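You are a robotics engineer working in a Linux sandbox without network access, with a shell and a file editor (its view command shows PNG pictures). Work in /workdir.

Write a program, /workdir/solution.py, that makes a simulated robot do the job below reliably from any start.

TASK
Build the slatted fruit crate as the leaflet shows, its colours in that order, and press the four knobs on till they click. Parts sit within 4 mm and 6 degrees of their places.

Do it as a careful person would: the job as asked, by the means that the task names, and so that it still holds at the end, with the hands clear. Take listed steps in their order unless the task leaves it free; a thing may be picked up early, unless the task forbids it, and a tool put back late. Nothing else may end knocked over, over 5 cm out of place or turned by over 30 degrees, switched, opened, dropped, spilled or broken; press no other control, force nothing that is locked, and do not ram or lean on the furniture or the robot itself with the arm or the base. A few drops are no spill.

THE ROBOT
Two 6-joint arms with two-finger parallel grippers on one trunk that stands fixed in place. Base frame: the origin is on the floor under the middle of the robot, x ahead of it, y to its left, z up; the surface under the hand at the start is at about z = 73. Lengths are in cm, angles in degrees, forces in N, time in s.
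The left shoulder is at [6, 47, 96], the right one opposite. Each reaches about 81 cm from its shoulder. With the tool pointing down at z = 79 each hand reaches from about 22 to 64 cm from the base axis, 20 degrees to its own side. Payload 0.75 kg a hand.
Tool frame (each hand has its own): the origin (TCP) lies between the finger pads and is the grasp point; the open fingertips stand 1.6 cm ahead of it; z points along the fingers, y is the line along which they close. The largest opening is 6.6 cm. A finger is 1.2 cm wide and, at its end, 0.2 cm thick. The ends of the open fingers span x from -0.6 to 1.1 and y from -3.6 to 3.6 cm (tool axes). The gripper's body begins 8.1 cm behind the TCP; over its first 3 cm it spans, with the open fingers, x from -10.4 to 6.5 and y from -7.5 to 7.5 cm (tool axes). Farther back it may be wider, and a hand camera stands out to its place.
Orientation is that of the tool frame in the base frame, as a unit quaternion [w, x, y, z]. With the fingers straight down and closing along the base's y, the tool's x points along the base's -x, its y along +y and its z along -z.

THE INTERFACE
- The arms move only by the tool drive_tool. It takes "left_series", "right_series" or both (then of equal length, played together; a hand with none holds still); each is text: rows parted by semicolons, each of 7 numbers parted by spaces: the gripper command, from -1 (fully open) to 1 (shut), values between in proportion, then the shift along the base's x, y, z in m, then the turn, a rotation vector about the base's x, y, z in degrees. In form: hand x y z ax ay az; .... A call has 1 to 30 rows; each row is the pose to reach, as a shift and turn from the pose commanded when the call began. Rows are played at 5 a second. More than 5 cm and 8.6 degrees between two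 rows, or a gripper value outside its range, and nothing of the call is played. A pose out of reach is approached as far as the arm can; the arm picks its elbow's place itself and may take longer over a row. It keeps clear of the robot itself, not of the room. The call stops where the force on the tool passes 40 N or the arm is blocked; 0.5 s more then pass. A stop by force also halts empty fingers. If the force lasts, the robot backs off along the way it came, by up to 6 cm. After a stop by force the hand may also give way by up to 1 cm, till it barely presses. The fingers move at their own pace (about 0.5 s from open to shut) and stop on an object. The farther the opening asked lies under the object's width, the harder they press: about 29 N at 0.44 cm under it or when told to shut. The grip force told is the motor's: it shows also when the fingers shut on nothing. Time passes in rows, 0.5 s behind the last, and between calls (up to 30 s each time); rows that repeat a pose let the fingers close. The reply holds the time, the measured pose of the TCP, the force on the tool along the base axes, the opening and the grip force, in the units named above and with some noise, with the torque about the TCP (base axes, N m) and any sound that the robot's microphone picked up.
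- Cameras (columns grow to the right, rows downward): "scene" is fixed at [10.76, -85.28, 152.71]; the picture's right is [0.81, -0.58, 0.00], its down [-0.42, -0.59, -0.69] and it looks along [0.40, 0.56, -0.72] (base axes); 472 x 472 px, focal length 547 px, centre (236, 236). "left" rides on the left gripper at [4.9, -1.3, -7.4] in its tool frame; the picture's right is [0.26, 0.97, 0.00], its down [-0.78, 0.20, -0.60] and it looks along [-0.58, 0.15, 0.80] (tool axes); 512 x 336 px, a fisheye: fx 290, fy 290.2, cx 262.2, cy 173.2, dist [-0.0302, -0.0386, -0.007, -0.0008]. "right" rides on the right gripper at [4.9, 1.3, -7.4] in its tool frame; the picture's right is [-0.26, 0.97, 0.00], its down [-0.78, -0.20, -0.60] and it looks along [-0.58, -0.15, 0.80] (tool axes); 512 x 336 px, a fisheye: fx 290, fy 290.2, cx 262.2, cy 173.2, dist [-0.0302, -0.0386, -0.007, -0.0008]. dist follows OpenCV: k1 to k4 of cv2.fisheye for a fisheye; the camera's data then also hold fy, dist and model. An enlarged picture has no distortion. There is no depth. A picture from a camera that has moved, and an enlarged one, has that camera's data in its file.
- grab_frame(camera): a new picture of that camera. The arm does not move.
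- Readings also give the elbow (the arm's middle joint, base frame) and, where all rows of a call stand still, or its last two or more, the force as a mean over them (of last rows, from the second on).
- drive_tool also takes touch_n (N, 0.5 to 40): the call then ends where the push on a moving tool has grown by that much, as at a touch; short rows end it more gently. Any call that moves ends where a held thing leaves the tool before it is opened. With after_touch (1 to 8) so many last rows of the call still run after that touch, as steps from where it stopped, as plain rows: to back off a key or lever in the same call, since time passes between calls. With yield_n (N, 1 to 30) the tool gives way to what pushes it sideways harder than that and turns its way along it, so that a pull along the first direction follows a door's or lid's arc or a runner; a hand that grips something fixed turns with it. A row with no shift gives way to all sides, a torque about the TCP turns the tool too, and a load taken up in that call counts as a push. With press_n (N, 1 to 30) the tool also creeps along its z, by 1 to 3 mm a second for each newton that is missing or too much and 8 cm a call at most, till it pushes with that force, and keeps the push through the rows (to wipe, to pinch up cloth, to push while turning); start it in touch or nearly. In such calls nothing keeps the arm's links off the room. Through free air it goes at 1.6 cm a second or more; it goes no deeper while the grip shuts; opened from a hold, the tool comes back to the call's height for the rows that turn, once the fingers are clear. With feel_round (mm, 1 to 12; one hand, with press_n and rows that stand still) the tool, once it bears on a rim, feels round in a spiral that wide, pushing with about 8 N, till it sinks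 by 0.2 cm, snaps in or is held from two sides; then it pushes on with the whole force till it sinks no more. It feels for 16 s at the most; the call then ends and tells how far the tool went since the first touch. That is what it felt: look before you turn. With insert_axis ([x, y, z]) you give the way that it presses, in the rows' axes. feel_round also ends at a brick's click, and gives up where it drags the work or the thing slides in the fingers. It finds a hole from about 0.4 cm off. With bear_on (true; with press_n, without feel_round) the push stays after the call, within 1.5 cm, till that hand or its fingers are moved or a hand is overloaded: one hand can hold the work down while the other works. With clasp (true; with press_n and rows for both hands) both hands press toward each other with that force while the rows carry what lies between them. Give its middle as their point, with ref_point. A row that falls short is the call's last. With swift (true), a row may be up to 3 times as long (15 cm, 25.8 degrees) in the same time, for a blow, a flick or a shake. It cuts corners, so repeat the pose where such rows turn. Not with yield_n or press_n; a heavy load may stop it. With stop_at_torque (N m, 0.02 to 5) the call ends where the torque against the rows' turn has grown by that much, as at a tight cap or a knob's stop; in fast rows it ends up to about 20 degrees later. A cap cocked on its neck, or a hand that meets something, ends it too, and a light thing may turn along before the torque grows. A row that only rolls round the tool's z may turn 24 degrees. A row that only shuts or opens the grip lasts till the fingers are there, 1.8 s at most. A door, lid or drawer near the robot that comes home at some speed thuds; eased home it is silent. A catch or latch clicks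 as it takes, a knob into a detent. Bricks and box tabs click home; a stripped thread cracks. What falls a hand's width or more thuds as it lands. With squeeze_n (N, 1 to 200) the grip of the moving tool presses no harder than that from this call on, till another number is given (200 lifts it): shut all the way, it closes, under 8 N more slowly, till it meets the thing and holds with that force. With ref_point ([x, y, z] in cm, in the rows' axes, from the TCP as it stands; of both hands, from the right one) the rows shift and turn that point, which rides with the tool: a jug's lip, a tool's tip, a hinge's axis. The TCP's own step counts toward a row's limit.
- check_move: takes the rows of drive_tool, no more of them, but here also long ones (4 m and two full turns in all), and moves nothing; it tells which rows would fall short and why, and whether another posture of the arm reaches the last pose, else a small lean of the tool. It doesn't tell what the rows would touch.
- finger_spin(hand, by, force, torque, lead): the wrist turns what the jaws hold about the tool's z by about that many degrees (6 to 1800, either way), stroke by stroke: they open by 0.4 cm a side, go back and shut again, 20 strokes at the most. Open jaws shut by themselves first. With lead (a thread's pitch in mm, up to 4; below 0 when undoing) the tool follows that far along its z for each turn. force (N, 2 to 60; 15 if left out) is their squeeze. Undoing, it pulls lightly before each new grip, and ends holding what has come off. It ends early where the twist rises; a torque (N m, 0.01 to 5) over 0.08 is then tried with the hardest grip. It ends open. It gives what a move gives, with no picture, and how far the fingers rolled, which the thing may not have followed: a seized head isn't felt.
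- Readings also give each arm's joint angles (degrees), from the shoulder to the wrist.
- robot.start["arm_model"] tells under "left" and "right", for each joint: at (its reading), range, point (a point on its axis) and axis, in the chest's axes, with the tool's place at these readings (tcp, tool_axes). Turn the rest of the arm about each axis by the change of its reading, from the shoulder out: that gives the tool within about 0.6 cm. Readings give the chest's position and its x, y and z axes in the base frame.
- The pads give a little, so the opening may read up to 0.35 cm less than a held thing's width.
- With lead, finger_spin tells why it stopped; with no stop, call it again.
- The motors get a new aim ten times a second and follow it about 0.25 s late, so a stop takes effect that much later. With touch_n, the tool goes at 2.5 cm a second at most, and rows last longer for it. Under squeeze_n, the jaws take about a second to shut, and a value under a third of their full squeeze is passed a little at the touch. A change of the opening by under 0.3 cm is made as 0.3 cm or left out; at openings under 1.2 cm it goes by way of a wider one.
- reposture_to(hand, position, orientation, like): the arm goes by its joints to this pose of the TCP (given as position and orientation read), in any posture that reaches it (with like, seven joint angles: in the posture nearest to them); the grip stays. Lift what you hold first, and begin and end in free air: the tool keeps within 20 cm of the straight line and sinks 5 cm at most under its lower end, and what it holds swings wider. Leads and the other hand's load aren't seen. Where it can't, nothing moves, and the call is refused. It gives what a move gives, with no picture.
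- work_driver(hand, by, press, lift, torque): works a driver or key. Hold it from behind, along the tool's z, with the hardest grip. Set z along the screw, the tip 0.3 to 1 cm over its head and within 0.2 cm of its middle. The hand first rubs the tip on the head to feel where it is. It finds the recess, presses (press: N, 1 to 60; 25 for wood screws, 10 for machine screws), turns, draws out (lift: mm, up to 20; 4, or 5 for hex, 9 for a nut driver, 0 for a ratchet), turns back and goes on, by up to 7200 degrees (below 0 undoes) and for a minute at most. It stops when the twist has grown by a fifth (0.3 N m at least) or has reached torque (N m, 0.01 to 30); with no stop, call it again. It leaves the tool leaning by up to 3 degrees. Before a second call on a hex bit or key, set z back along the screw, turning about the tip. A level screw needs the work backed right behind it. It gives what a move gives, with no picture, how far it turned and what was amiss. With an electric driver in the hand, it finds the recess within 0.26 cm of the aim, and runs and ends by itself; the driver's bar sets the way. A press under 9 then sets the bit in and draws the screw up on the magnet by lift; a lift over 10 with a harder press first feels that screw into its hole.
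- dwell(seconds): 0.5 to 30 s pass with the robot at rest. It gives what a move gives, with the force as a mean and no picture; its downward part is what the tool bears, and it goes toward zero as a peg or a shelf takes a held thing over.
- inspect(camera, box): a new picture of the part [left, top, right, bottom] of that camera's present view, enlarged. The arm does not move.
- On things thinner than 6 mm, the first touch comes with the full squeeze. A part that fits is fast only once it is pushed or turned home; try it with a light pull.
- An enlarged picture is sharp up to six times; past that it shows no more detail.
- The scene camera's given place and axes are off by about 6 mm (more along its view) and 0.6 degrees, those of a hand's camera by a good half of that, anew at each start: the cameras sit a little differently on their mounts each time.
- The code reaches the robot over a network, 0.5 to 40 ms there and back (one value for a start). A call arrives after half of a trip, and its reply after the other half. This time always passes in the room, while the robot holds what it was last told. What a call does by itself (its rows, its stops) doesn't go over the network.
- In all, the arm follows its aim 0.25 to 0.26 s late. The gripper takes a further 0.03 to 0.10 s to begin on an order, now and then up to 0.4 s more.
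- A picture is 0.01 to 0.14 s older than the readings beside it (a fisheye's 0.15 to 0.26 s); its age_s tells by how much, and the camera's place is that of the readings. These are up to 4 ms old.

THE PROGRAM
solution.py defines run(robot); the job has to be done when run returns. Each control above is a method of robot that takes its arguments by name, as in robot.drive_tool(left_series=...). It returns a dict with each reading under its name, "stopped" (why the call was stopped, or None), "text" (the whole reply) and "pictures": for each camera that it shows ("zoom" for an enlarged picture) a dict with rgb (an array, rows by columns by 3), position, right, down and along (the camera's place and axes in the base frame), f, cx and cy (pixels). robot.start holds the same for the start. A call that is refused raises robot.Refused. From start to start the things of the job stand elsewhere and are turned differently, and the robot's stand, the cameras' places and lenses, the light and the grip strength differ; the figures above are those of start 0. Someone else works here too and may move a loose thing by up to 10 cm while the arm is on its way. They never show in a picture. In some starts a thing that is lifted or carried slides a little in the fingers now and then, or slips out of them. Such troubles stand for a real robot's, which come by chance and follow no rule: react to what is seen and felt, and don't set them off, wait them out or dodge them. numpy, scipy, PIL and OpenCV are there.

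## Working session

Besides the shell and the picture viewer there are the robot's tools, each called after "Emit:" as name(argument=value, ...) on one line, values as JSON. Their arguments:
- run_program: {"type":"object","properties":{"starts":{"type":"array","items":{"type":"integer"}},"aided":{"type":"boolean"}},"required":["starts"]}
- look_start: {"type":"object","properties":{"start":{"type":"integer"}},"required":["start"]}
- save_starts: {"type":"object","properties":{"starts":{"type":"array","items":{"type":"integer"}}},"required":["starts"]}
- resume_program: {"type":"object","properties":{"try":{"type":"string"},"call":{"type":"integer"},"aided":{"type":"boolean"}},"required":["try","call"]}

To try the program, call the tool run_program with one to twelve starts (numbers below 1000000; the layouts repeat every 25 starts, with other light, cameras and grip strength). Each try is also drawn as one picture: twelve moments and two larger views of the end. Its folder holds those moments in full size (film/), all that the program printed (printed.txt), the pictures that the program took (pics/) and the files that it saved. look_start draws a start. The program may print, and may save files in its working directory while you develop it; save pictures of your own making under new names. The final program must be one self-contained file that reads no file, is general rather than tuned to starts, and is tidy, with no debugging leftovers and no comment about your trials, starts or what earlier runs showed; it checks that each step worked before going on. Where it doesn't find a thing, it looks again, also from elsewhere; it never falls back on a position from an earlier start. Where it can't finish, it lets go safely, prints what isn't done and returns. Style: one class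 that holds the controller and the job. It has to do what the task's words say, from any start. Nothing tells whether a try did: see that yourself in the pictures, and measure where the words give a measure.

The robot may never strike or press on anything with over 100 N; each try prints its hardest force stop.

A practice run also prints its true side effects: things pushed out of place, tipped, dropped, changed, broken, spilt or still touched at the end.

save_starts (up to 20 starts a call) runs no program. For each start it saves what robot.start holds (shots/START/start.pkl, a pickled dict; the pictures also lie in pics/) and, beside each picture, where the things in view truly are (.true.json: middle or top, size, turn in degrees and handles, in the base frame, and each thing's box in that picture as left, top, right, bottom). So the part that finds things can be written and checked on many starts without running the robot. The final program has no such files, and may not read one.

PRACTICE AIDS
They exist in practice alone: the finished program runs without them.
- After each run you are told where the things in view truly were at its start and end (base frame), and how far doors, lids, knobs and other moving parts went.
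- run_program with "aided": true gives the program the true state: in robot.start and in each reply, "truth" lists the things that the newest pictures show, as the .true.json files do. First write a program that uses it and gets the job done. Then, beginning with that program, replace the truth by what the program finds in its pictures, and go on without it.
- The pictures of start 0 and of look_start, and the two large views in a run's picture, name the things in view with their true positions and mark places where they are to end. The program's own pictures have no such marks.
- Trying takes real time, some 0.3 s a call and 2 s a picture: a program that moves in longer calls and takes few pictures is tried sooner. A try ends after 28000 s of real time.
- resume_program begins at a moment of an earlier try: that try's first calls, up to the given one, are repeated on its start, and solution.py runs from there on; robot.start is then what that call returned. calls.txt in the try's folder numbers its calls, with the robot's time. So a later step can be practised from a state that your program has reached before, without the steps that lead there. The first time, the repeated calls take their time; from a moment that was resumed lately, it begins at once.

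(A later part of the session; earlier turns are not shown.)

```bash
cd /workdir; cat src/a_head.py src/b_arm.py src/c_move.py
```

```text
"""Builds the slatted fruit crate.

Both arms and the scene camera are calibrated on the slats' holes, the table is mapped, the crate floor is drawn
within the right arm's upright reach, and that arm threads the slats on the posts and presses the knobs on.
Whatever lies too far or on its side is first laid ready. Lengths are in cm, angles in radians, poses 4 x 4."""
import itertools
from types import SimpleNamespace as Record

import cv2
import numpy as np
from scipy.optimize import least_squares
from scipy.spatial import ConvexHull
from scipy.spatial.distance import pdist
from scipy.spatial.transform import Rotation

RAD = np.pi / 180
DOWN = np.diag([-1.0, 1.0, -1.0])
UP = np.array([0.0, 0.0, 1.0])
TABLE, MAT = 73.0, 73.9
MAT_HALF, CRATE_HALF = np.array([17.75, 39.0]), np.array([10.9, 7.9])
POST_X, POST_Y, POST_TOP, FIRST_SEAT, THICK = 9.8, 6.8, 13.2, 2.05, 1.4
POSTS = np.array([[x, y, 0] for x in (-POST_X, POST_X) for y in (-POST_Y, POST_Y)])
HOLE = {"short": POST_Y, "long": POST_X, "handle": POST_Y, "knob": 0.0}
OPEN, REACH = 6.6, 59.3
# How far from its hole a slat is held while it is threaded: there the hand's camera sees hole and post.
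CHOKE = 2.9
# The cost from which on a grasp is too slanted or too shallow to be trusted.
HARD = 9.0
CRATE_DOUBT, SEAT_DOUBT = (0.3, 0.3, 0.1, 0.25, 0.25, 1.5), (0.08, 0.08, 0.5, 2, 3, 0.5)
ON_POSTS = ("threaded", "built")
# For each joint: the range in use, the stretch at its ends that is shunned, and the slack that friction leaves.
LOW, HIGH = np.array([-100, -60, 34, -165, 15, -165]) * RAD, np.array([100, 67, 150, 165, 121, 165]) * RAD
SHUNNED = np.array([10, 10, 20, 20, 10, 20]) * RAD
SLACK = np.array([0.17, 0.8, 0.2, 0.12, 0.2, 0.12]) * RAD
TIP_CORNERS = np.array([[0.97, -3.34, 1.6], [0.97, 3.34, 1.6]])
LEAFLET = [("short", "wood"), ("long", "blue"), ("short", "wood"), ("long", "yellow"), ("short", "wood"),
           ("long", "pink"), ("handle", "teal")]
# Hue, its half width (degrees) and least saturation in the plane of log(R/G) and log(B/G).
HUES = {"red": (-6, 14, 0.42), "pink": (27, 17, 0.33), "blue": (110, 17, 0.35), "table": (143, 19, 0.09),
        "teal": (181, 16, 0.36), "yellow": (-81, 10, 0.58), "wood": (-68, 22, 0.2)}
# Where the hands look from: x, y, z, then yaw, pitch and roll in degrees. From its first viewpoint an arm hides
# little from a scene camera on its own side.
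VIEWPOINTS = {
    "right": [(28, -10, 102, 0, 0, 0), (30, -30, 102, 0, 10, 0), (42, -12, 99, 15, -12, 0), (40, -22, 98, 85, 0, 0),
              (45, -18, 97, 165, 0, 0), (48, -42, 99, 140, 0, 0), (42, -60, 98, 75, 0, -15), (44, -52, 99, 0, -10, 0),
              (30, -52, 100, 0, 10, 0), (44, -30, 95, 0, 0, 18), (42, -34, 98, -85, 0, 0), (38, -10, 98, -85, -15, 0),
              (32, -28, 93, -20, 0, -18), (46, -38, 93, -130, 0, 0), (39, -9, 98, 80, 10, 0)],
    "left": [(28, 14, 102, 0, 5, 0), (40, 12, 98, -15, -12, 0), (42, 30, 98, -85, 0, 0), (47, 20, 97, -165, 0, 0),
             (38, 8, 98, 85, -15, 0), (42, 24, 95, 0, 0, 18), (32, 18, 93, 10, 0, -18), (36, 14, 99, -80, -15, 0),
             (45, 28, 94, 130, 0, 0)]}
CELL = 1 / 3
GRID = np.stack(np.meshgrid(np.arange(14, 92, CELL), np.arange(-82, 52, CELL), indexing="ij"), -1)


class Setback(Exception):
    """A step did not work and has to be tried anew."""


def turn(vector):
    vector = np.asarray(vector, float)
    return Rotation.from_rotvec(vector.reshape(-1, 3)).as_matrix().reshape(vector.shape + (3,))


def turn_of(matrix):
    return Rotation.from_matrix(matrix.reshape(-1, 3, 3)).as_rotvec().reshape(matrix.shape[:-1])


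def about(axis, angle):
    """Rotation about x, y or z (0, 1, 2) by one angle or an array of them."""
    c, s = np.cos(angle), np.sin(angle)
    i, j = (axis + 1) % 3, (axis + 2) % 3
    matrix = np.zeros(np.shape(angle) + (3, 3))
    matrix[..., axis, axis] = 1
    matrix[..., i, i], matrix[..., i, j], matrix[..., j, i], matrix[..., j, j] = c, -s, s, c
    return matrix


def frame(rotation=np.eye(3), place=(0, 0, 0)):
    pose = np.zeros(np.broadcast_shapes(np.shape(rotation)[:-2], np.shape(place)[:-1]) + (4, 4))
    pose[..., :3, :3], pose[..., :3, 3], pose[..., 3, 3] = rotation, place, 1
    return pose


def step_frame(step):
    return frame(turn(step[..., 3:]), step[..., :3])


def step_of(pose):
    return np.concatenate([pose[..., :3, 3], turn_of(pose[..., :3, :3])], -1)


def inverse(pose):
    back = np.swapaxes(pose[..., :3, :3], -1, -2)
    return frame(back, -(back @ pose[..., :3, 3:])[..., 0])


def carry(pose, points):
    """Points given in a pose's frame, in its parent's; many poses give one set each."""
    points = np.asarray(points, float)
    place = pose[..., :3, 3] if points.ndim == 1 or pose.ndim == 2 else pose[..., None, :3, 3]
    return points @ np.swapaxes(pose[..., :3, :3], -1, -2) + place


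def shifted(pose, shift):
    return frame(pose[..., :3, :3], pose[..., :3, 3] + shift)


def length(vector):
    return np.linalg.norm(vector, axis=-1)


def unit(vector):
    return vector / (length(vector)[..., None] + 1e-12)


def tamed(misfits, scale):
    """Vectors of misfit in one row, shortened so that their squares grow only slowly beyond the scale."""
    size = (length(misfits)[..., None] / scale) ** 2 + 1e-9
    return (misfits * np.sqrt(np.log1p(size) / size)).ravel()


def wrap(angle, period=2 * np.pi):
    return (angle + period / 2) % period - period / 2


def yaw_of(pose):
    return np.arctan2(pose[..., 1, 0], pose[..., 0, 0])


def combos(*choices):
    """Every combination of the choices, as one array for each of them."""
    return np.array(list(itertools.product(*choices)), float).T


def block(xs, ys, zs):
    return combos(xs, ys, zs).T


def lathe(profile, x=0.0, y=0.0):
    angle = np.arange(24) * np.pi / 12
    return np.vstack([np.c_[x + r * np.cos(angle), y + r * np.sin(angle), np.full(24, z)] for r, z in profile])


def planes_of(points):
    """Six outward planes round a convex piece: its faces if it has eight corners, else its bounding box."""
    if len(points) != 8:
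        points = block(*zip(points.min(0), points.max(0)))
    planes = []
    for face in ((0, 1, 2), (4, 5, 6), (0, 1, 4), (2, 3, 6), (0, 2, 4), (1, 3, 5)):
        a, b, c = points[list(face)]
        normal = unit(np.cross(b - a, c - a))
        normal *= np.sign(normal @ (a - points.mean(0)))
        planes.append(np.r_[normal, -normal @ a])
    return np.array(planes)


def gap(planes, points):
    """How far each point lies outside each solid at least; below zero inside it."""
    return (np.tensordot(points, planes[..., :3], (-1, -1)) + planes[..., 3]).max(-1)


def entry(planes, eye, points):
    """Where the sight line to each point enters each solid: 0 at the eye, 1 at the point, infinite if never."""
    start = planes[..., :3] @ eye + planes[..., 3]
    slope = np.tensordot(points - eye, planes[..., :3], (-1, -1)) + 1e-9
    cross = -start / slope
    near, far = np.where(slope < 0, cross, -np.inf).max(-1), np.where(slope > 0, cross, np.inf).min(-1)
    return np.where((near < far) & (far > 0), near, np.inf)


def shape_of(pieces, bores=()):
    """A thing made of convex pieces. Its edge samples hold place, direction, both faces' normals and outside."""
    edges, owners = [], []
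    for number, points in enumerate(pieces):
        hull = ConvexHull(points)
        normals = hull.equations[:, :3]
        for face, others in enumerate(hull.neighbors):
            for corner, other in enumerate(others):
                if other > face and normals[face] @ normals[other] < 0.9999:
                    a, b = points[np.delete(hull.simplices[face], corner)]
                    count = int(np.ceil(length(b - a) / 0.55))
                    edges += [(a + (b - a) * (k + 0.5) / count, unit(b - a), normals[face], normals[other],
                               normals[face] + normals[other]) for k in range(count)]
                    owners += count * [number]
    cloud = np.unique(np.round(np.array(edges)[:, 0] / 0.2), axis=0) * 0.2
    for x, z, side in bores:
        for inward in about(2, np.arange(16) * np.pi / 8)[..., 0]:
            edges.append(([x, 0, z] - 0.475 * inward, np.cross(UP, inward), side * UP, 0 * UP, inward))
            owners.append(0)
    return Record(edges=np.array(edges), owners=np.array(owners), cloud=cloud, pieces=pieces, corners=np.vstack(pieces),
                  planes=np.array([planes_of(points) for points in pieces]))


def slat_shape(post, extras=()):
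    body = block((-post - 1.1, post + 1.1), (-1.1, 1.1), (-THICK / 2, THICK / 2))
    return shape_of([body, *extras], [(end * post, side * THICK / 2, side) for end in (-1, 1) for side in (-1, 1)])


SHAPES = {
    "short": slat_shape(POST_Y),
    "long": slat_shape(POST_X),
    "handle": slat_shape(POST_Y, [block((-4.5, 4.5), (-0.7, 0.7), (2.9, 4.1)),
                                  block((-4.2, -3.0), (-0.6, 0.6), (0.7, 2.9)),
                                  block((3.0, 4.2), (-0.6, 0.6), (0.7, 2.9))]),
    "knob": shape_of([lathe([(0.9, -1.12), (1.09, -0.85), (1.18, 0.1), (0.96, 0.77), (0.49, 1.08), (0.1, 1.12)])],
                     [(0, -1.12, -1)]),
    "crate": shape_of(
        [block((-10.9, 10.9), (y - 1.1, y + 1.1), (0.6, FIRST_SEAT)) for y in (-POST_Y, POST_Y)]
        + [block((x - 1.8, x + 1.8), (-7.9, 7.9), (0, 0.6)) for x in np.linspace(-9.1, 9.1, 5)]
        + [lathe([(0.4, FIRST_SEAT), (0.4, POST_TOP - 0.5), (0.2, POST_TOP)], x, y)
           for x, y, _ in POSTS]),
}


def seats_of(layer):
    """Where the two slats of a layer belong in the crate's frame."""
    height = FIRST_SEAT + (layer + 0.5) * THICK
    if LEAFLET[layer][0] == "long":
        return [frame(place=[0, side * POST_Y, height]) for side in (-1, 1)]
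    return [frame(about(2, np.pi / 2), [side * POST_X, 0, height]) for side in (-1, 1)]


SLIDES = frame(place=block((-0.8, 0.8, -1.8, 1.8), [0], [0]))
STEPS = [Record(kind=kind, colour=colour, seats=seats_of(layer)) for layer, (kind, colour) in enumerate(LEAFLET)]
STEPS.append(Record(kind="knob", colour="red", seats=frame(place=POSTS + POST_TOP * UP)))


def finger(side, opening=0.0, hollow=0.0):
    """The corners of one finger in the tool frame; toward the palm its inner face falls back by the hollow."""
    return np.array([[(0.6, 3.0)[back] * across + (0.4, 0.1)[back],
                      side * (opening / 2 + ((0, hollow), (0.25, 2.4))[out][back]), (1.6, -7.0)[back]]
                     for across in (-1, 1) for out in (0, 1) for back in (0, 1)])


def skin(corners, spacing):
    """Points all over the faces of a solid with eight corners."""
    counts = [int(length(corners[k] - corners[0]) / spacing) + 2 for k in (4, 2, 1)]
    shares = combos(*(np.linspace(0, 1, count) for count in counts)).T
    shares = shares[((shares == 0) | (shares == 1)).any(1), None]
    return np.where(block((0, 1), (0, 1), (0, 1)), shares, 1 - shares).prod(-1) @ corners


FINGER_SKIN = np.vstack([skin(finger(side), 0.8) for side in (-1, 1)])
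FINGER_SIDE = np.repeat([[0, -0.5, 0], [0, 0.5, 0]], len(FINGER_SKIN) // 2, 0)
BODY = np.array([block((-2.2, 2.2), (-7.5, 7.5), (-11.2, -7.6)), block((-3.2, 6.6), (-3.4, 3.4), (-22.0, -7.4)),
                 block((-10.6, -3.2), (-2.6, 2.6), (-15.0, -7.6))])
BODY_SKIN = np.vstack([skin(corners, 1.4) for corners in BODY])


def pinching(rotation, point, depth):
    """The tool's pose with this point between the pads, that deep behind the fingertips."""
    return frame(rotation, point - 0.42 * rotation[..., 0] - (1.6 - np.asarray(depth))[..., None] * rotation[..., 2])


def backed(tool):
    """The tool drawn back level from a part that it has set upright."""
    return shifted(tool, tool[..., :3, 2] * [-5.5, -5.5, 0])


def squared(hold, nominal):
    """A hold with only those changes from the nominal one that flat pads allow: a slide and a turn between them."""
    change = step_of(hold @ inverse(nominal))
    return step_frame(change * [1, 0, 1, 0, 1, 0]) @ nominal


def roll_of(pose):
    return np.arctan2(pose[..., 2, 1], pose[..., 2, 2])


def lying(pose):
    return pose[..., 2, 2] < 0.57


def cells_of(points):
    index = np.rint((points[..., :2] - GRID[0, 0]) / CELL).astype(int)
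    return np.clip(index[..., 0], 0, GRID.shape[0] - 1), np.clip(index[..., 1], 0, GRID.shape[1] - 1)


def depth_in(mask):
    return CELL * cv2.distanceTransform(np.uint8(mask), cv2.DIST_L2, 5)


def spine_of(kind):
    return np.outer(np.linspace(-1, 1, 11), [HOLE[kind], 0, 0])


def bent(angle, dist):
    square = angle * angle
    return angle * (1 + square * (dist[0] + square * (dist[1] + square * (dist[2] + square * dist[3]))))


def pixels(view, points):
    local = carry(inverse(view.pose), points)
    side = length(local[..., :2]) + 1e-9
    angle = np.minimum(np.arctan2(side, local[..., 2]), 1.35)
    radius = np.tan(angle) if view.dist is None else bent(angle, view.dist)
    return local[..., :2] * (radius / side)[..., None] * view.focal + view.centre


def rays(view, spots):
    flat = (spots - view.centre) / view.focal
    table = np.linspace(0, 1.35, 400)
    angle = np.arctan(length(flat)) if view.dist is None else np.interp(length(flat), bent(table, view.dist), table)
    return np.concatenate([unit(flat) * np.sin(angle)[..., None], np.cos(angle)[..., None]], -1)


def on_level(pose, ray, height):
    eye = carry(pose, 0 * ray)
    way = carry(pose, ray) - eye
    return eye + way * (height - eye[..., 2:]) / np.minimum(way[..., 2:], -1e-3)


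def gripper_black(colours):
    return (colours.max(-1) < 80) & (np.ptp(colours, axis=-1) < 20)


def likeness(colours, name, washed=0.0):
    """How much the colours look like the named one; a sheen may have washed it out, which counts that much."""
    logs = np.log(colours + 8)
    a, b = logs[..., 0] - logs[..., 1], logs[..., 2] - logs[..., 1]
    hue, width, least = HUES[name]
    off, saturation = wrap(np.arctan2(b, a) - hue * RAD) / (width * RAD), np.hypot(a, b)
    like = np.maximum(np.clip((saturation / least - 0.7) / 0.6, 0, 1), washed * np.clip((saturation - 0.04) / 0.1, 0, 1))
    like = like / (1 + off ** 6)
    return like * (1 - likeness(colours, "yellow")) if name == "wood" else like


class CrateBuilder:
    def __init__(self, robot):
        self.robot = robot
        self.now = robot.start
        self.left, self.right = self.new_arm("left"), self.new_arm("right")
        self.scene_error = np.eye(4)
        self.balance = {}
        self.parts, self.crate = [], None
        self.mat, self.table = None, None
        self.floor = np.full(GRID.shape[:2], MAT, np.float32)
        self.reserved = np.zeros(GRID.shape[:2], bool)
        self.botched = []
        self.clicked, self.silent_knobs = False, 0

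    # Arms

    def new_arm(self, hand):
        model = self.now["arm_model"][hand]
        point, tcp = np.array(model["point"]), np.array(model["tcp"])
        upper = point[3] - point[1]
        arm = Record(hand=hand, shoulder=point[1] + self.now["chest position"],
                     links=(length(upper), length(point[5] - point[3]), length(tcp - point[5])),
                     crook=np.arctan2(length(upper[:2]), upper[2]) - model["at"][1] * RAD,
                     errors=np.zeros(22), opening=OPEN, load=None, hold=None, nominal=None, source=None, parked=False,
                     aim=frame(DOWN, self.now[hand + "_position"]), way=np.zeros(6), drag=5.5)
        arm.mount = inverse(self.reading(arm)) @ self.camera_frame(self.now["pictures"][hand])
        return arm

    def reading(self, arm):
        w, x, y, z = self.now[arm.hand + "_orientation"]
        return frame(Rotation.from_quat([x, y, z, w]).as_matrix(), self.now[arm.hand + "_position"])

    @staticmethod
    def forward(arm, q):
        upper, fore, hand = arm.links
        base = about(2, q[..., 0])
        forearm = base @ about(1, q[..., 1] + q[..., 2])
        tool = forearm @ about(2, q[..., 3]) @ about(1, q[..., 4]) @ about(2, q[..., 5])
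        elbow = arm.shoulder + upper * (base @ about(1, q[..., 1] + arm.crook))[..., 2]
        return frame(tool, elbow + fore * forearm[..., 2] + hand * tool[..., 2])

    @staticmethod
    def joints(arm, pose):
        upper, fore, hand = arm.links
        wrist = pose[..., :3, 3] - hand * pose[..., :3, 2] - arm.shoulder
        bend = np.arccos(np.clip((length(wrist) ** 2 - upper ** 2 - fore ** 2) / (2 * upper * fore), -1, 1))
        swing = np.arctan2(wrist[..., 1], wrist[..., 0])
        lean = np.arctan2(length(wrist[..., :2]), wrist[..., 2])
        lean = lean - np.arctan2(fore * np.sin(bend), upper + fore * np.cos(bend))
        rest = np.swapaxes(about(2, swing) @ about(1, lean + bend), -1, -2) @ pose[..., :3, :3]
        return np.stack([swing, lean - arm.crook, bend + arm.crook, np.arctan2(rest[..., 1, 2], rest[..., 0, 2]),
                         np.arccos(np.clip(rest[..., 2, 2], -1, 1)),
                         np.arctan2(rest[..., 2, 1], -rest[..., 2, 0])], -1)

    @staticmethod
    def joint_errors(arm, q, errors):
        """How far the joints truly are from their readings: an offset each, and sag under the arm's weight."""
        forearm = about(1, q[..., 1] + q[..., 2])
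        wrist = forearm @ about(2, q[..., 3])
        tool = (wrist @ about(1, q[..., 4]))[..., 2]
        lever = np.cross(UP, tool)
        elbow = 3.7 * forearm[..., 0, 2] + 0.8 * tool[..., 0]
        loads = np.stack([0 * elbow, elbow + 6.7 * np.sin(q[..., 1] + arm.crook) - 5, elbow - 3,
                          (lever * forearm[..., 2]).sum(-1), (lever * wrist[..., 1]).sum(-1), 0 * elbow], -1)
        return errors[:6] + loads * np.r_[0, errors[18:22], 0]

    def true_tool(self, arm, q, errors=None):
        errors = arm.errors if errors is None else errors
        base = shifted(frame(turn(errors[15:18])), errors[12:15] + arm.shoulder) @ frame(place=-arm.shoulder)
        return base @ self.forward(arm, q + self.joint_errors(arm, q, errors))

    def true_joints(self, arm, pose):
        """The joint readings at which the tool truly has this pose."""
        base = shifted(frame(turn(arm.errors[15:18])), arm.errors[12:15] + arm.shoulder) @ frame(place=-arm.shoulder)
        q = self.joints(arm, inverse(base) @ pose)
        return q - self.joint_errors(arm, q - arm.errors[:6], arm.errors)

    def angles(self, arm):
        return self.joints(arm, self.reading(arm))

    def tool(self, arm):
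        return self.true_tool(arm, self.angles(arm))

    def strain(self, arm, poses):
        """Zero for easy poses, rising toward the joints' limits and infinite beyond them."""
        q = self.true_joints(arm, poses)
        room = np.minimum(q - LOW, HIGH - q) / SHUNNED
        return np.where(room.min(-1) > 0, np.clip(1 - room, 0, 1).sum(-1), np.inf)

    @staticmethod
    def raised(arm, pose, rise, spare=0.0):
        """The pose that much higher, drawn toward the shoulder till it lies within reach with this much to spare."""
        pose = shifted(pose, np.multiply.outer(rise, UP))
        wrist = pose[..., :3, 3] - arm.links[2] * pose[..., :3, 2] - arm.shoulder
        return shifted(pose, wrist * (np.minimum(1, (REACH + 0.2 - spare) / length(wrist)) - 1)[..., None])

    # Motion

    def play(self, arm, poses, **options):
        for first in range(0, len(poses), 30):
            batch = np.array(poses[first:first + 30])
            rows = np.c_[np.full(len(batch), 1 - 2 * arm.opening / OPEN), (batch[:, :3, 3] - arm.aim[:3, 3]) / 100,
                         turn_of(batch[:, :3, :3] @ arm.aim[:3, :3].T) / RAD]
            series = ";".join(" ".join(f"{value:.5f}" for value in row) for row in rows)
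            self.now = self.robot.drive_tool(**{arm.hand + "_series": series}, **options)
            arm.aim = batch[-1]
            self.clicked |= any(sound in str(self.now.get("heard")) for sound in ("snap", "click"))
            short = step_of(inverse(self.reading(arm)) @ arm.aim)
            if self.now["stopped"] or length(short[:3]) > 4.5 or length(short[3:]) > 14 * RAD:
                arm.aim, arm.way = self.reading(arm), np.zeros(6)
                raise Setback(f"the {arm.hand} arm {self.now['stopped'] or 'fell short of its aim'}")

    def reached(self, arm):
        """The pose that the command would have if the tool trailed it by the joints' slack alone."""
        return self.forward(arm, self.angles(arm) + arm.way * SLACK)

    def lead(self, arm, poses, pace=1.0):
        """Takes the tool through true poses. The rows count from where it has got to, so what it trails is made up."""
        q, rows, arm.aim = self.angles(arm), [], self.reached(arm)
        command = q + arm.way * SLACK
        for goal in self.true_joints(arm, np.reshape(poses, (-1, 4, 4))):
            arm.way, q = np.where(abs(goal - q) > 0.06 * RAD, np.sign(goal - q), arm.way), goal
            start, command = command, goal + arm.way * SLACK
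            fine = self.forward(arm, np.linspace(start, command, 21))
            steps = step_of(inverse(fine[:-1]) @ fine[1:])
            count = int(20 / pace * max(length(steps[:, :3]).max() / 4.6, length(steps[:, 3:]).max() / (8.2 * RAD))) + 1
            rows += list(self.forward(arm, np.linspace(start, command, count + 1)[1:]))
        self.play(arm, rows)

    def grip(self, arm, opening, **options):
        arm.opening = opening
        self.play(arm, [arm.aim], **options)
        return self.now[arm.hand + "_opening"]

    def route(self, arm, goal, spare):
        """The way to a pose along the lowest level that passes over everything."""
        tops, ends, routes = self.heights(2.0), (self.tool(arm), goal), []
        for level in range(78, 112, 3):
            rises = [max(0, level - pose[2, 3]) for pose in ends]
            up, down = (self.raised(arm, pose, steps, np.minimum(spare, 0.4 * steps)) for pose, steps in
                        zip(ends, (np.linspace(0, rise, int(np.ceil(rise / 4.4)) + 1) for rise in rises)))
            path = self.true_tool(arm, np.linspace(*self.true_joints(arm, np.array([up[-1], down[-1]])), 40))
            room = self.clearance(path, max(arm.opening, 2.4), tops)
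            if arm.load:
                room = np.minimum(room, self.room(carry(path @ arm.hold, SHAPES[arm.load.kind].cloud), tops) - 1.5)
            cost = np.clip(2 - room, 0, 3).sum() + 0.02 * sum(rises)
            cost += 30 * (rises[1] > 0 and np.isinf(self.strain(arm, down[-1])))
            routes.append((cost, [*up[1:], *down[::-1]]))
        return min(routes, key=lambda route: route[0])[1]

    def travel(self, arm, goal):
        """Goes to a pose; where the arm falls short on the way, it goes on from there less stretched."""
        arm.parked = False
        for spare in (2, 4, 6):
            try:
                return self.lead(arm, self.route(arm, goal, spare))
            except Setback:
                if self.now["stopped"] or spare == 6:
                    raise

    def park(self, arm):
        if not arm.parked:
            side = np.sign(arm.shoulder[1])
            self.travel(arm, frame(about(2, -20 * side * RAD) @ DOWN, [26, 42 * side, 108]))
            arm.parked = True

    def visit(self, arm, goal, opening=None):
        self.park(self.left if arm is self.right else self.right)
        arm.opening = opening or arm.opening
        self.travel(arm, goal)

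    def sink(self, arm, goal, rises, force=4.0):
        """Comes down on a pose by way of these heights over it, till it presses with that force or something clicks,
        and then eases off. Tells how high over the pose it has ended."""
        wound, height, clicked = np.zeros(3), np.inf, self.clicked
        for rise in rises:
            self.lead(arm, self.raised(arm, goal, max(rise, height - 0.3) if wound.any() else rise))
            push, height = self.now[arm.hand + "_ft_force"][2] - arm.drag, self.tool(arm)[2, 3] - goal[2, 3]
            wound = (wound + (arm.aim - self.reached(arm))[:3, 3]) * (push > 1.5)
            if push > force or self.clicked != clicked:
                break
        if wound.any():
            self.play(arm, shifted(arm.aim, np.outer((1 / 3, 2 / 3, 1), -wound)))
        return height

    def lift(self, arm, *rises, pace=1.0):
        self.lead(arm, self.raised(arm, self.tool(arm), np.array(rises)), pace)
```

```bash
cd /workdir; cat src/e_plan.py
```

```text
    # Planning

    def heights(self, margin, without=None):
        """The height of what stands in each cell, with all things widened by the margin."""
        tops = np.zeros_like(self.floor)
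        for thing in self.things():
            for piece in SHAPES[thing.kind].pieces if thing is not without and thing.state != "held" else []:
                corners = carry(thing.pose, piece)
                outline = cv2.convexHull(np.int32(np.stack(cells_of(corners)[::-1], -1)))
                tops = np.maximum(tops, cv2.fillConvexPoly(0 * tops, outline, float(corners[:, 2].max())))
        widening = cv2.getStructuringElement(cv2.MORPH_ELLIPSE, 2 * (2 * round(margin / CELL) + 1,))
        return np.maximum(cv2.dilate(tops, widening), self.floor)

    @staticmethod
    def room(points, tops):
        return (points[..., 2] - tops[cells_of(points)]).min(-1)

    def clearance(self, tools, opening, tops, body_tops=None):
        """How far the gripper stays over everything in each pose."""
        pads = carry(tools, FINGER_SKIN + np.multiply.outer(opening, FINGER_SIDE))
        body = self.room(carry(tools, BODY_SKIN), tops if body_tops is None else body_tops)
        return np.minimum(self.room(pads, tops), body)

    def grasps(self, arm, part, building, walls=0):
        """The best way to take a part for each way of holding it. Closing pads square up a part that they meet askew."""
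        roll, on_side, hole = roll_of(part.pose), lying(part.pose), HOLE[part.kind]
        flips, width, height, depth = (0, 180), 2.2, THICK, 0.55
        offsets = [CHOKE - hole] if building else hole * np.array([-0.8, -0.45, 0, 0.45, 0.8])
        pitches = (0, -10, -20) if building else (0, -12, 12, -24, 24, -36, 36, -48)
        leans, skews = ([0], [0]) if building else (range(-16, 17, 8), range(-32, 33, 8))
        knob, standing = part.kind == "knob", part.kind == "knob" and abs(part.pose[2, 2]) > 0.95
        if knob:
            offsets, flips, roll, width, height, depth = [0], (-90, 90), 0, 2.3, 0.6, 0.65
            pitches = (0, -10, 10, -20, 20, -30) if building else (0, -15, 15, -30, 30, -42, 42, -50, 50, -56)
            leans, skews = [0] if building else (0, -8, 8), np.arange(0, 360, 7.5) if standing else [0]
        elif on_side:
            roll, width, height = roll - np.sign(roll) * np.pi / 2, THICK, 2.2
            if part.kind == "handle":
                offsets, width, height = (-6.2, -1.2, 0, 1.2, 6.2), 1.3, 1.4
        offset, flip, pitch, lean, skew, play = combos(offsets, flips, pitches, leans, skews, (0.45, 0.75, 1.3))
        by_bar = (part.kind == "handle") & on_side & (abs(offset) < 3)
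        point = carry(part.pose, np.c_[offset * np.cos(flip * RAD), 0 * offset, 3.5 * by_bar])
        wrist = about(2, flip * RAD) @ about(1, pitch * RAD) @ DOWN
        slant, skew = about(2, skew * RAD) @ about(int(knob), lean * RAD), skew * (not standing)
        tools, askew = pinching(about(2, yaw_of(part.pose)) @ slant @ wrist, point, depth), abs(lean * RAD - roll)
        opening = width + 2 * play
        if not knob:
            pads = carry(pinching(slant @ wrist, np.zeros(3), depth), FINGER_SKIN)
            spread = (slant @ wrist)[:, 1:2, 1] * FINGER_SIDE[:, 1]
            clear = (width * np.cos(roll) + height * abs(np.sin(roll))) / 2 + play[:, None]
            needs = np.where(pads[..., 2] < height / 2 + 0.3, (clear * np.sign(spread) - pads[..., 1]) / spread, 0)
            one, other = needs.reshape(len(needs), 2, -1).max(2).T / 2
            tools, opening = shifted(tools, (other - one)[:, None] / 2 * tools[:, :3, 1]), one + other
        cost = (self.strain(arm, tools) + 0.015 * abs(pitch) + 0.07 * abs(skew) + 0.02 * abs(lean) + 3 * askew
                + 0.08 * abs(offset) + 0.05 * (offset > 0) + (0.2 + 0.02 * abs(skew)) * (play < 1) + 1.5 * (play < 0.5))
        for tool in self.botched:
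            cost[(abs(tools - tool) * [6, 6, 6, 1]).max((1, 2)) < 1] += np.inf if building else 3
        good = np.flatnonzero(np.isfinite(cost) & (askew < (0.1 if building else 0.6)) & (opening < OPEN))
        if part.kind == "handle" and on_side:
            ends = (FINGER_SKIN + np.multiply.outer(opening[good], FINGER_SIDE))[:, FINGER_SKIN[:, 2] > -1]
            spare = gap(SHAPES["handle"].planes, carry(inverse(part.pose) @ tools[good], ends)).min((1, 2))
            cost[good] += 8 * np.clip(0.55 - spare, 0, None)
            good = good[spare > 0.25]
        tops = np.maximum([self.heights(0.6, part), self.heights(0.6)], walls)
        room = self.clearance(tools[good], opening[good], *tops)
        back = np.full(len(cost), 9.0)
        back[good] = np.clip(0.25 - room, 0, None) / -tools[good, 2, 2]
        bite = ((depth - back) * np.cos(pitch * RAD) + 0.4 * abs(np.sin(pitch * RAD))
                + (height * np.cos(askew) - width * np.sin(askew)) / 2)
        deeper = np.clip(0.6 - bite, 0, np.minimum(back, 0.3)) * (not building)
        back, bite = back - deeper, bite + deeper * np.cos(pitch * RAD)
        tools = shifted(tools, -back[:, None] * tools[:, :3, 2])
        closed = pinching(about(2, yaw_of(part.pose)) @ about(0, roll) @ wrist, point, depth - back)
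        cost = np.where(bite > (0.6 if building else 0.2), cost + 8 * np.clip(0.8 - bite, 0, None), np.inf)
        variants = 3 * len(leans) * len(skews)
        best = np.arange(0, len(cost), variants) + cost.reshape(-1, variants).argmin(1)
        best = best[np.isfinite(cost[best])]
        return Record(tools=tools[best], holds=inverse(closed[best]) @ part.pose, opening=opening[best],
                      cost=cost[best], width=width)

    def apart(self, kind, poses):
        """How far the middle line of a part in each pose is from the crate."""
        local = carry(inverse(self.crate.pose) @ poses, spine_of(kind))[..., :2]
        return length(np.clip(abs(local) - CRATE_HALF, 0, None)).min(-1)

    def effort(self, part, walls=0):
        """The cost of the easiest grasp that either hand has on a part."""
        return min(self.grasps(arm, part, False, walls).cost.min(initial=99) for arm in (self.right, self.left))

    def hemmed_in(self, part):
        """Whether the finished crate would make a part hard to take, and harder than it is now."""
        walls = self.cover(self.crate, 1.6) * (MAT + POST_TOP + 1.2)
        if self.grasps(self.right, part, True, walls).cost.min(initial=99) < 3:
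            return False
        later = self.effort(part, walls)
        return later > 3 and later > self.effort(part) + 1

    def cheapest(self, arm, part, goals, costs, building, grasps=None):
        """The cheapest way for an arm to take a part and let go of it in one of the goal poses, if there is any."""
        grasps = grasps or self.grasps(arm, part, building)
        reverse, tops = inverse(grasps.holds), self.heights(0.6, part)
        wrists = carry(goals, reverse[:, :3, 3] - arm.links[2] * reverse[:, :3, 2])
        lowest = np.min([carry(goals, carry(reverse, corner))[..., 2] for corner in BODY[:, 1::2].reshape(-1, 3)], 0)
        pairs = np.argwhere((length(wrists - arm.shoulder) < REACH) & (lowest > self.ground(goals[:, None, :3, 3]) - 0.5))
        pairs = pairs[np.argsort(costs[pairs[:, 0]] + grasps.cost[pairs[:, 1]])][:40000]
        best = None
        for goal, grasp in (pairs[first:first + 800].T for first in range(0, len(pairs), 800)):
            cost = costs[goal] + grasps.cost[grasp]
            if best and best.cost < cost[0] + 0.5:
                break
            tools = goals[goal] @ reverse[grasp]
            rise = self.crate.pose[2, 3] + POST_TOP + 4.5 - goals[goal, 2, 3] if building else 2
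            ends = np.array([tools, backed(tools)] if lying(part.pose) else [tools])
            cost += np.maximum(self.strain(arm, tools), self.strain(arm, shifted(ends[-1], np.multiply.outer(rise, UP))))
            cost += 0.1 * building * np.clip(carry(inverse(tools), self.crate.pose[:3, 3])[:, 0] + 4, 0, None)
            good = np.flatnonzero(np.isfinite(cost))
            drop = np.zeros(len(cost))
            drop[good] = np.clip(0.1 - self.clearance(ends[:, good], grasps.width + 1.2, tops).min(0), 0, None)
            allowed = 0.6 if not building else 0.1 if part.kind == "knob" else 3.0
            cost = np.where(drop < allowed, cost + drop / allowed, np.inf)
            k = cost.argmin()
            if cost[k] < (best.cost if best else np.inf):
                best = Record(arm=arm, part=part, cost=cost[k], number=goal[k], goal=goals[goal[k]], width=grasps.width,
                              tool=grasps.tools[grasp[k]], hold=grasps.holds[grasp[k]], effort=grasps.cost[grasp[k]],
                              opening=grasps.opening[grasp[k]])
        return best

    def spots(self, part, aside):
        """Free places for a part: the poses in which it is let go, those in which it comes to rest, and their costs."""
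        knob = part.kind == "knob"
        x, y, yaw = combos(np.arange(25, 64, 1.5), np.arange(-74, 20, 1.5), np.arange(0, 360, 15) * RAD)
        places = frame(about(2, yaw), np.c_[x, y, self.ground(np.c_[x, y])])
        taken = self.reserved | (self.heights(0, part) > MAT + 0.2) | self.cover(self.crate, 1.5)
        under = cells_of(carry(places, spine_of(part.kind)))
        space, mat = depth_in(~taken)[under], self.ground(GRID) == MAT
        firm = np.where(places[:, 2, 3:] == MAT, depth_in(mat)[under] + np.r_[9, 9, 7 * [1], 9, 9], depth_in(~mat)[under])
        brink = depth_in(self.table)[under]
        space = np.minimum(space, firm + 0.4) * (brink > 3)
        keep = space.min(1) > (5.5 if lying(part.pose) and not knob else 3.4)
        places, space, brink = places[keep], np.minimum(space[keep], 7).mean(1), brink[keep].min(1)
        flat = shifted(places, -SHAPES[part.kind].corners[:, 2].min() * UP)
        ready, tops = np.full(len(flat), np.inf), self.heights(1.0, part)
        for pitch in (0, -10, -20):
            tools = flat @ pinching(about(1, pitch * RAD) @ DOWN, [0 if knob else CHOKE - HOLE[part.kind], 0, 0], 0.3)
            strain = self.strain(self.right, shifted(tools, 0.7 * unit(tools[:, :3, 3] - self.right.shoulder))) - 0.04 * pitch
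            for part_of in np.array_split(np.flatnonzero(np.isfinite(strain) & np.isinf(ready)), 12):
                ready[part_of] = np.where(self.clearance(tools[part_of], 3.8, tops) > 0, strain[part_of], np.inf)
        far = 7 + 0.3 * abs(length(places[:, :2, 3] - self.right.shoulder[:2]) - 38)
        moved = length(places[:, :2, 3] - part.pose[:2, 3])
        costs = 0.015 * moved + 0.3 * np.clip(8 - brink, 0, None)
        if aside:
            costs += 0.7 * space + 2 * (places[:, 1, 3] > -22) * (not knob)
        else:
            costs -= 0.3 * space
        ways = [(0, 0, np.minimum(ready, far))]
        if lying(part.pose):
            roll = roll_of(part.pose) / RAD
            leans = {"knob": (0, 10, 20), "handle": (16, 20, 24)}.get(part.kind, (45,))
            again = far + 9 + 0.8 * np.clip(14 - self.apart(part.kind, places), 0, None) + 3 * (moved < 4)
            ways = [(np.sign(roll) * lean, 0, ways[0][2] + 0.03 * lean) for lean in leans] + [(roll, roll, again + 3)]
            ways += [(88, 88, again), (105, 105, again + 1.5)] * knob
        poses = []
        for rolls in zip(*((held, rest) for held, rest, _ in ways)):
            turned = about(0, np.array(rolls) * RAD)
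            rise = -(SHAPES[part.kind].corners @ turned[:, 2].T).min(0)
            poses.append((places @ frame(turned, np.outer(rise, UP))[:, None]).reshape(-1, 4, 4))
        return poses[0], poses[1], np.concatenate([costs + extra for _, _, extra in ways])

    def plan_move(self, parts, aside=False):
        """The cheapest way to lay one of the parts where the right hand takes it better."""
        plans = []
        for part in parts:
            goals, rests, costs = self.spots(part, aside)
            for plan in filter(None, (self.cheapest(arm, part, goals, costs, False) for arm in (self.right, self.left))):
                plan.rest, plan.aside = rests[plan.number], aside
                plans.append(plan)
        return min(plans, key=lambda plan: plan.cost, default=None)

    def plan_clearing(self, parts):
        """A way to lay aside the nearest loose part that may keep the hand from one of these."""
        near = np.any([self.cover(part, 8) for part in parts], 0)
        distance = depth_in(~np.any([self.cover(part, 0) for part in parts], 0))
        others = [other for other in self.parts if other.state == "loose" and all(other is not part for part in parts)]
        for other in sorted(others, key=lambda other: distance[self.cover(other, 0)].min()):
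            if near[self.cover(other, 0)].any():
                self.reserved = near
                plan = self.plan_move([other], aside=True)
                if plan and plan.effort < HARD:
                    return plan
        self.reserved[:] = False

    def plan_views(self, knob):
        """An arm and up to three of its poses from which its camera sees a knob closely and from different sides."""
        yaw, pitch, back = combos(range(0, 360, 20), (0, -20, 20), (1, 1.6))
        place, tops, choices = knob.pose[:3, 3], self.heights(2.0), []
        tools = frame(about(2, yaw * RAD) @ about(1, pitch * RAD) @ DOWN, place) @ frame(place=np.outer(back, [4, 0, -9]))
        for arm in (self.right, self.left):
            eyes = (tools @ arm.mount)[:, :3, 3]
            hidden = entry(self.solids(knob, place)[0], place - 0.5 * UP, eyes).min(1, initial=9) < 1
            cost = 0.2 * self.strain(arm, tools) + 0.004 * abs(pitch) + 0.4 * back
            cost[hidden | (self.clearance(tools, OPEN, tops) < 2)] = np.inf
            sights, spread, chosen, worth = unit(eyes - place), np.full(len(cost), 2.0), [], 0.3 * (arm is self.right)
            while len(chosen) < 3 and (spread - cost).max() > -0.5:
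                chosen.append((spread - cost).argmax())
                worth += (spread - cost).max() + 0.5
                spread = np.minimum(spread, 2 * length(sights - sights[chosen[-1]]) - 0.3)
            swings = self.true_joints(arm, tools[chosen])[:, 5]
            choices.append((worth, arm, list(tools[chosen][np.argsort(swings)])))
        return max(choices, key=lambda choice: choice[0])[1:]

    def plan_press(self, part, point):
        """The right tool's easiest pose with the tips of its shut fingers on a point of a part."""
        yaw, pitch = combos(range(0, 360, 15), range(-30, 31, 10))
        tools = pinching(about(2, yaw * RAD) @ about(1, pitch * RAD) @ DOWN, point, 0)
        room = self.clearance(shifted(tools, 0.5 * UP), 0.0, self.heights(0.4, part))
        swing = length(turn_of(tools[:, :3, :3] @ self.tool(self.right)[:3, :3].T))
        cost = self.strain(self.right, tools) + 0.06 * abs(pitch) + 0.3 * swing + 3 * np.clip(0.8 - room, 0, None)
        if np.isinf(cost.min()):
            raise Setback("the crate is out of reach")
        return tools[cost.argmin()]

    def plan_drag(self, parts):
        """The best way to draw one end of a slat into the open, with the tips of the shut fingers on it."""
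        end, way, yaw, pitch = combos((-1, 1), range(0, 360, 20), range(0, 360, 20), range(-40, 41, 20))
        shifts, plans = np.linspace(0, 7, 5)[:, None, None] * about(2, way * RAD)[..., 0], []
        for part, arm in itertools.product(parts, (self.right, self.left)):
            lower = (self.ground(GRID) < part.pose[2, 3]) & (self.heights(0, part) < MAT + 0.2)
            points = carry(part.pose, np.outer(end, [HOLE[part.kind], 0, 0])) + (1.1 if lying(part.pose) else 0.7) * UP
            tools = pinching(about(2, yaw * RAD) @ about(1, pitch * RAD) @ DOWN, points + shifts, 0)
            room = np.minimum(depth_in(self.table & lower), 5)[cells_of(points + shifts)]
            cost = self.strain(arm, tools).max(0) + 0.02 * abs(abs(pitch) - 20) - 0.4 * (room.mean(0) + room[-1])
            cost += np.clip(length((points + shifts[-1] - arm.shoulder)[:, :2]) - 50, 0, None)
            cost[room.min(0) < np.minimum(room[0], 1.5) - 0.4] = np.inf
            good = np.flatnonzero(np.isfinite(cost))
            good = good[self.clearance(tools[:, good], 0.0, self.heights(0.6, part)).min(0) > 0.1]
            if len(good):
                best = good[cost[good].argmin()]
                plans.append(Record(arm=arm, part=part, cost=cost[best], tools=tools[:, best]))
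        return min(plans, key=lambda plan: plan.cost, default=None)

    def plan_pull(self, stuck):
        """The way of the crate floor to where the right hand reaches all posts upright and the middle stays free
        for passing parts on, and the parts that crowd it."""
        loose, start = [part for part in self.parts if part.state == "loose"], self.crate.pose
        x, y, swing = combos(np.arange(30, 53, 1.5), np.arange(-35, -13, 1.5), np.arange(-40, 41, 10) * RAD)
        steps = np.vstack([np.zeros(3), np.c_[x - start[0, 3], y - start[1, 3], swing]])
        paths = steps[:, None] * np.linspace(0, 1, 9)[:, None]
        paths = frame(about(2, paths[..., 2]) @ start[:3, :3], start[:3, 3] + paths * [1, 1, 0])
        posts, back, moved = carry(paths[:, -1], POSTS), inverse(paths), steps.any(1)
        second, farthest = np.sort(length(posts[..., :2] - self.right.shoulder[:2]))[:, 2:].T
        overhang = (abs(carry(inverse(self.mat), posts)[..., :2]) - MAT_HALF).max((1, 2))
        excess = np.array([farthest - 54, farthest - 59, second - 54, overhang + 1.5, posts[..., 1].max(1) + 12])
        cost = [0.6, 6, 3, 4, 0.6] @ np.clip(excess, 0, None) + 0.03 * length(steps[:, :2]) + 2 * abs(steps[:, 2]) + 6 * moved
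        cost += 60 * (self.floor[cells_of(carry(paths, 1.2 * POSTS))] > MAT + 0.1)[:, 1:].any((1, 2)) * moved
        crowding = []
        for part in loose:
            local = carry(back, carry(part.pose, spine_of(part.kind)))[..., :2]
            apart = length(np.clip(abs(local) - CRATE_HALF, 0, None)).min(-1) - 1.1
            swept = (apart < np.minimum(1.5, apart[:, :1] - 0.2)).any(1)
            margin = 12 if lying(part.pose) else {"handle": 6, "knob": 4.5}.get(part.kind, 2.5)
            crowding.append(swept | (apart[:, -1] < margin) & moved)
            cost += crowding[-1] * (0.7 if part.kind == "knob" else 1.3) + 40 * swept * any(part is other for other in stuck)
        for best in np.argsort(cost)[:60]:
            grip = self.plan_crate_grip(paths[best]) if moved[best] else np.eye(4)
            if grip is not None:
                return Record(path=paths[best], grip=grip, needed=moved[best],
                              crowd=[part for part, near in zip(loose, crowding) if near[best]])
        raise Setback("the crate floor cannot be gripped")

    def plan_crate_grip(self, path):
        """The right tool's pose in the crate's frame, with the fingers round one of the floor's beams."""
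        side, offset, flip, pitch, lean = combos((-1, 1), np.arange(-10, 10.1, 1), (0, 180), range(-40, 41, 10), range(-30, 31, 10))
        grips = pinching(about(0, lean * RAD) @ about(2, flip * RAD) @ about(1, pitch * RAD) @ DOWN,
                         np.c_[offset, side * POST_Y, 1.3 + 0 * side], 0.3)
        cost = self.strain(self.right, path[::4, None] @ grips).max(0) + 0.08 * abs(lean) + 0.02 * abs(pitch) + 0.05 * abs(offset)
        good = np.flatnonzero(np.isfinite(cost))
        room = self.clearance(path[0] @ grips[good], 4.2, self.heights(0.3), self.heights(0.7))
        cost = np.where(room > -0.35, cost[good] + 3 * np.clip(0.1 - room, 0, None), np.inf)
        if np.isfinite(cost).any():
            return shifted(grips[good[cost.argmin()]], max(0, 0.1 - room[cost.argmin()]) * UP)
```

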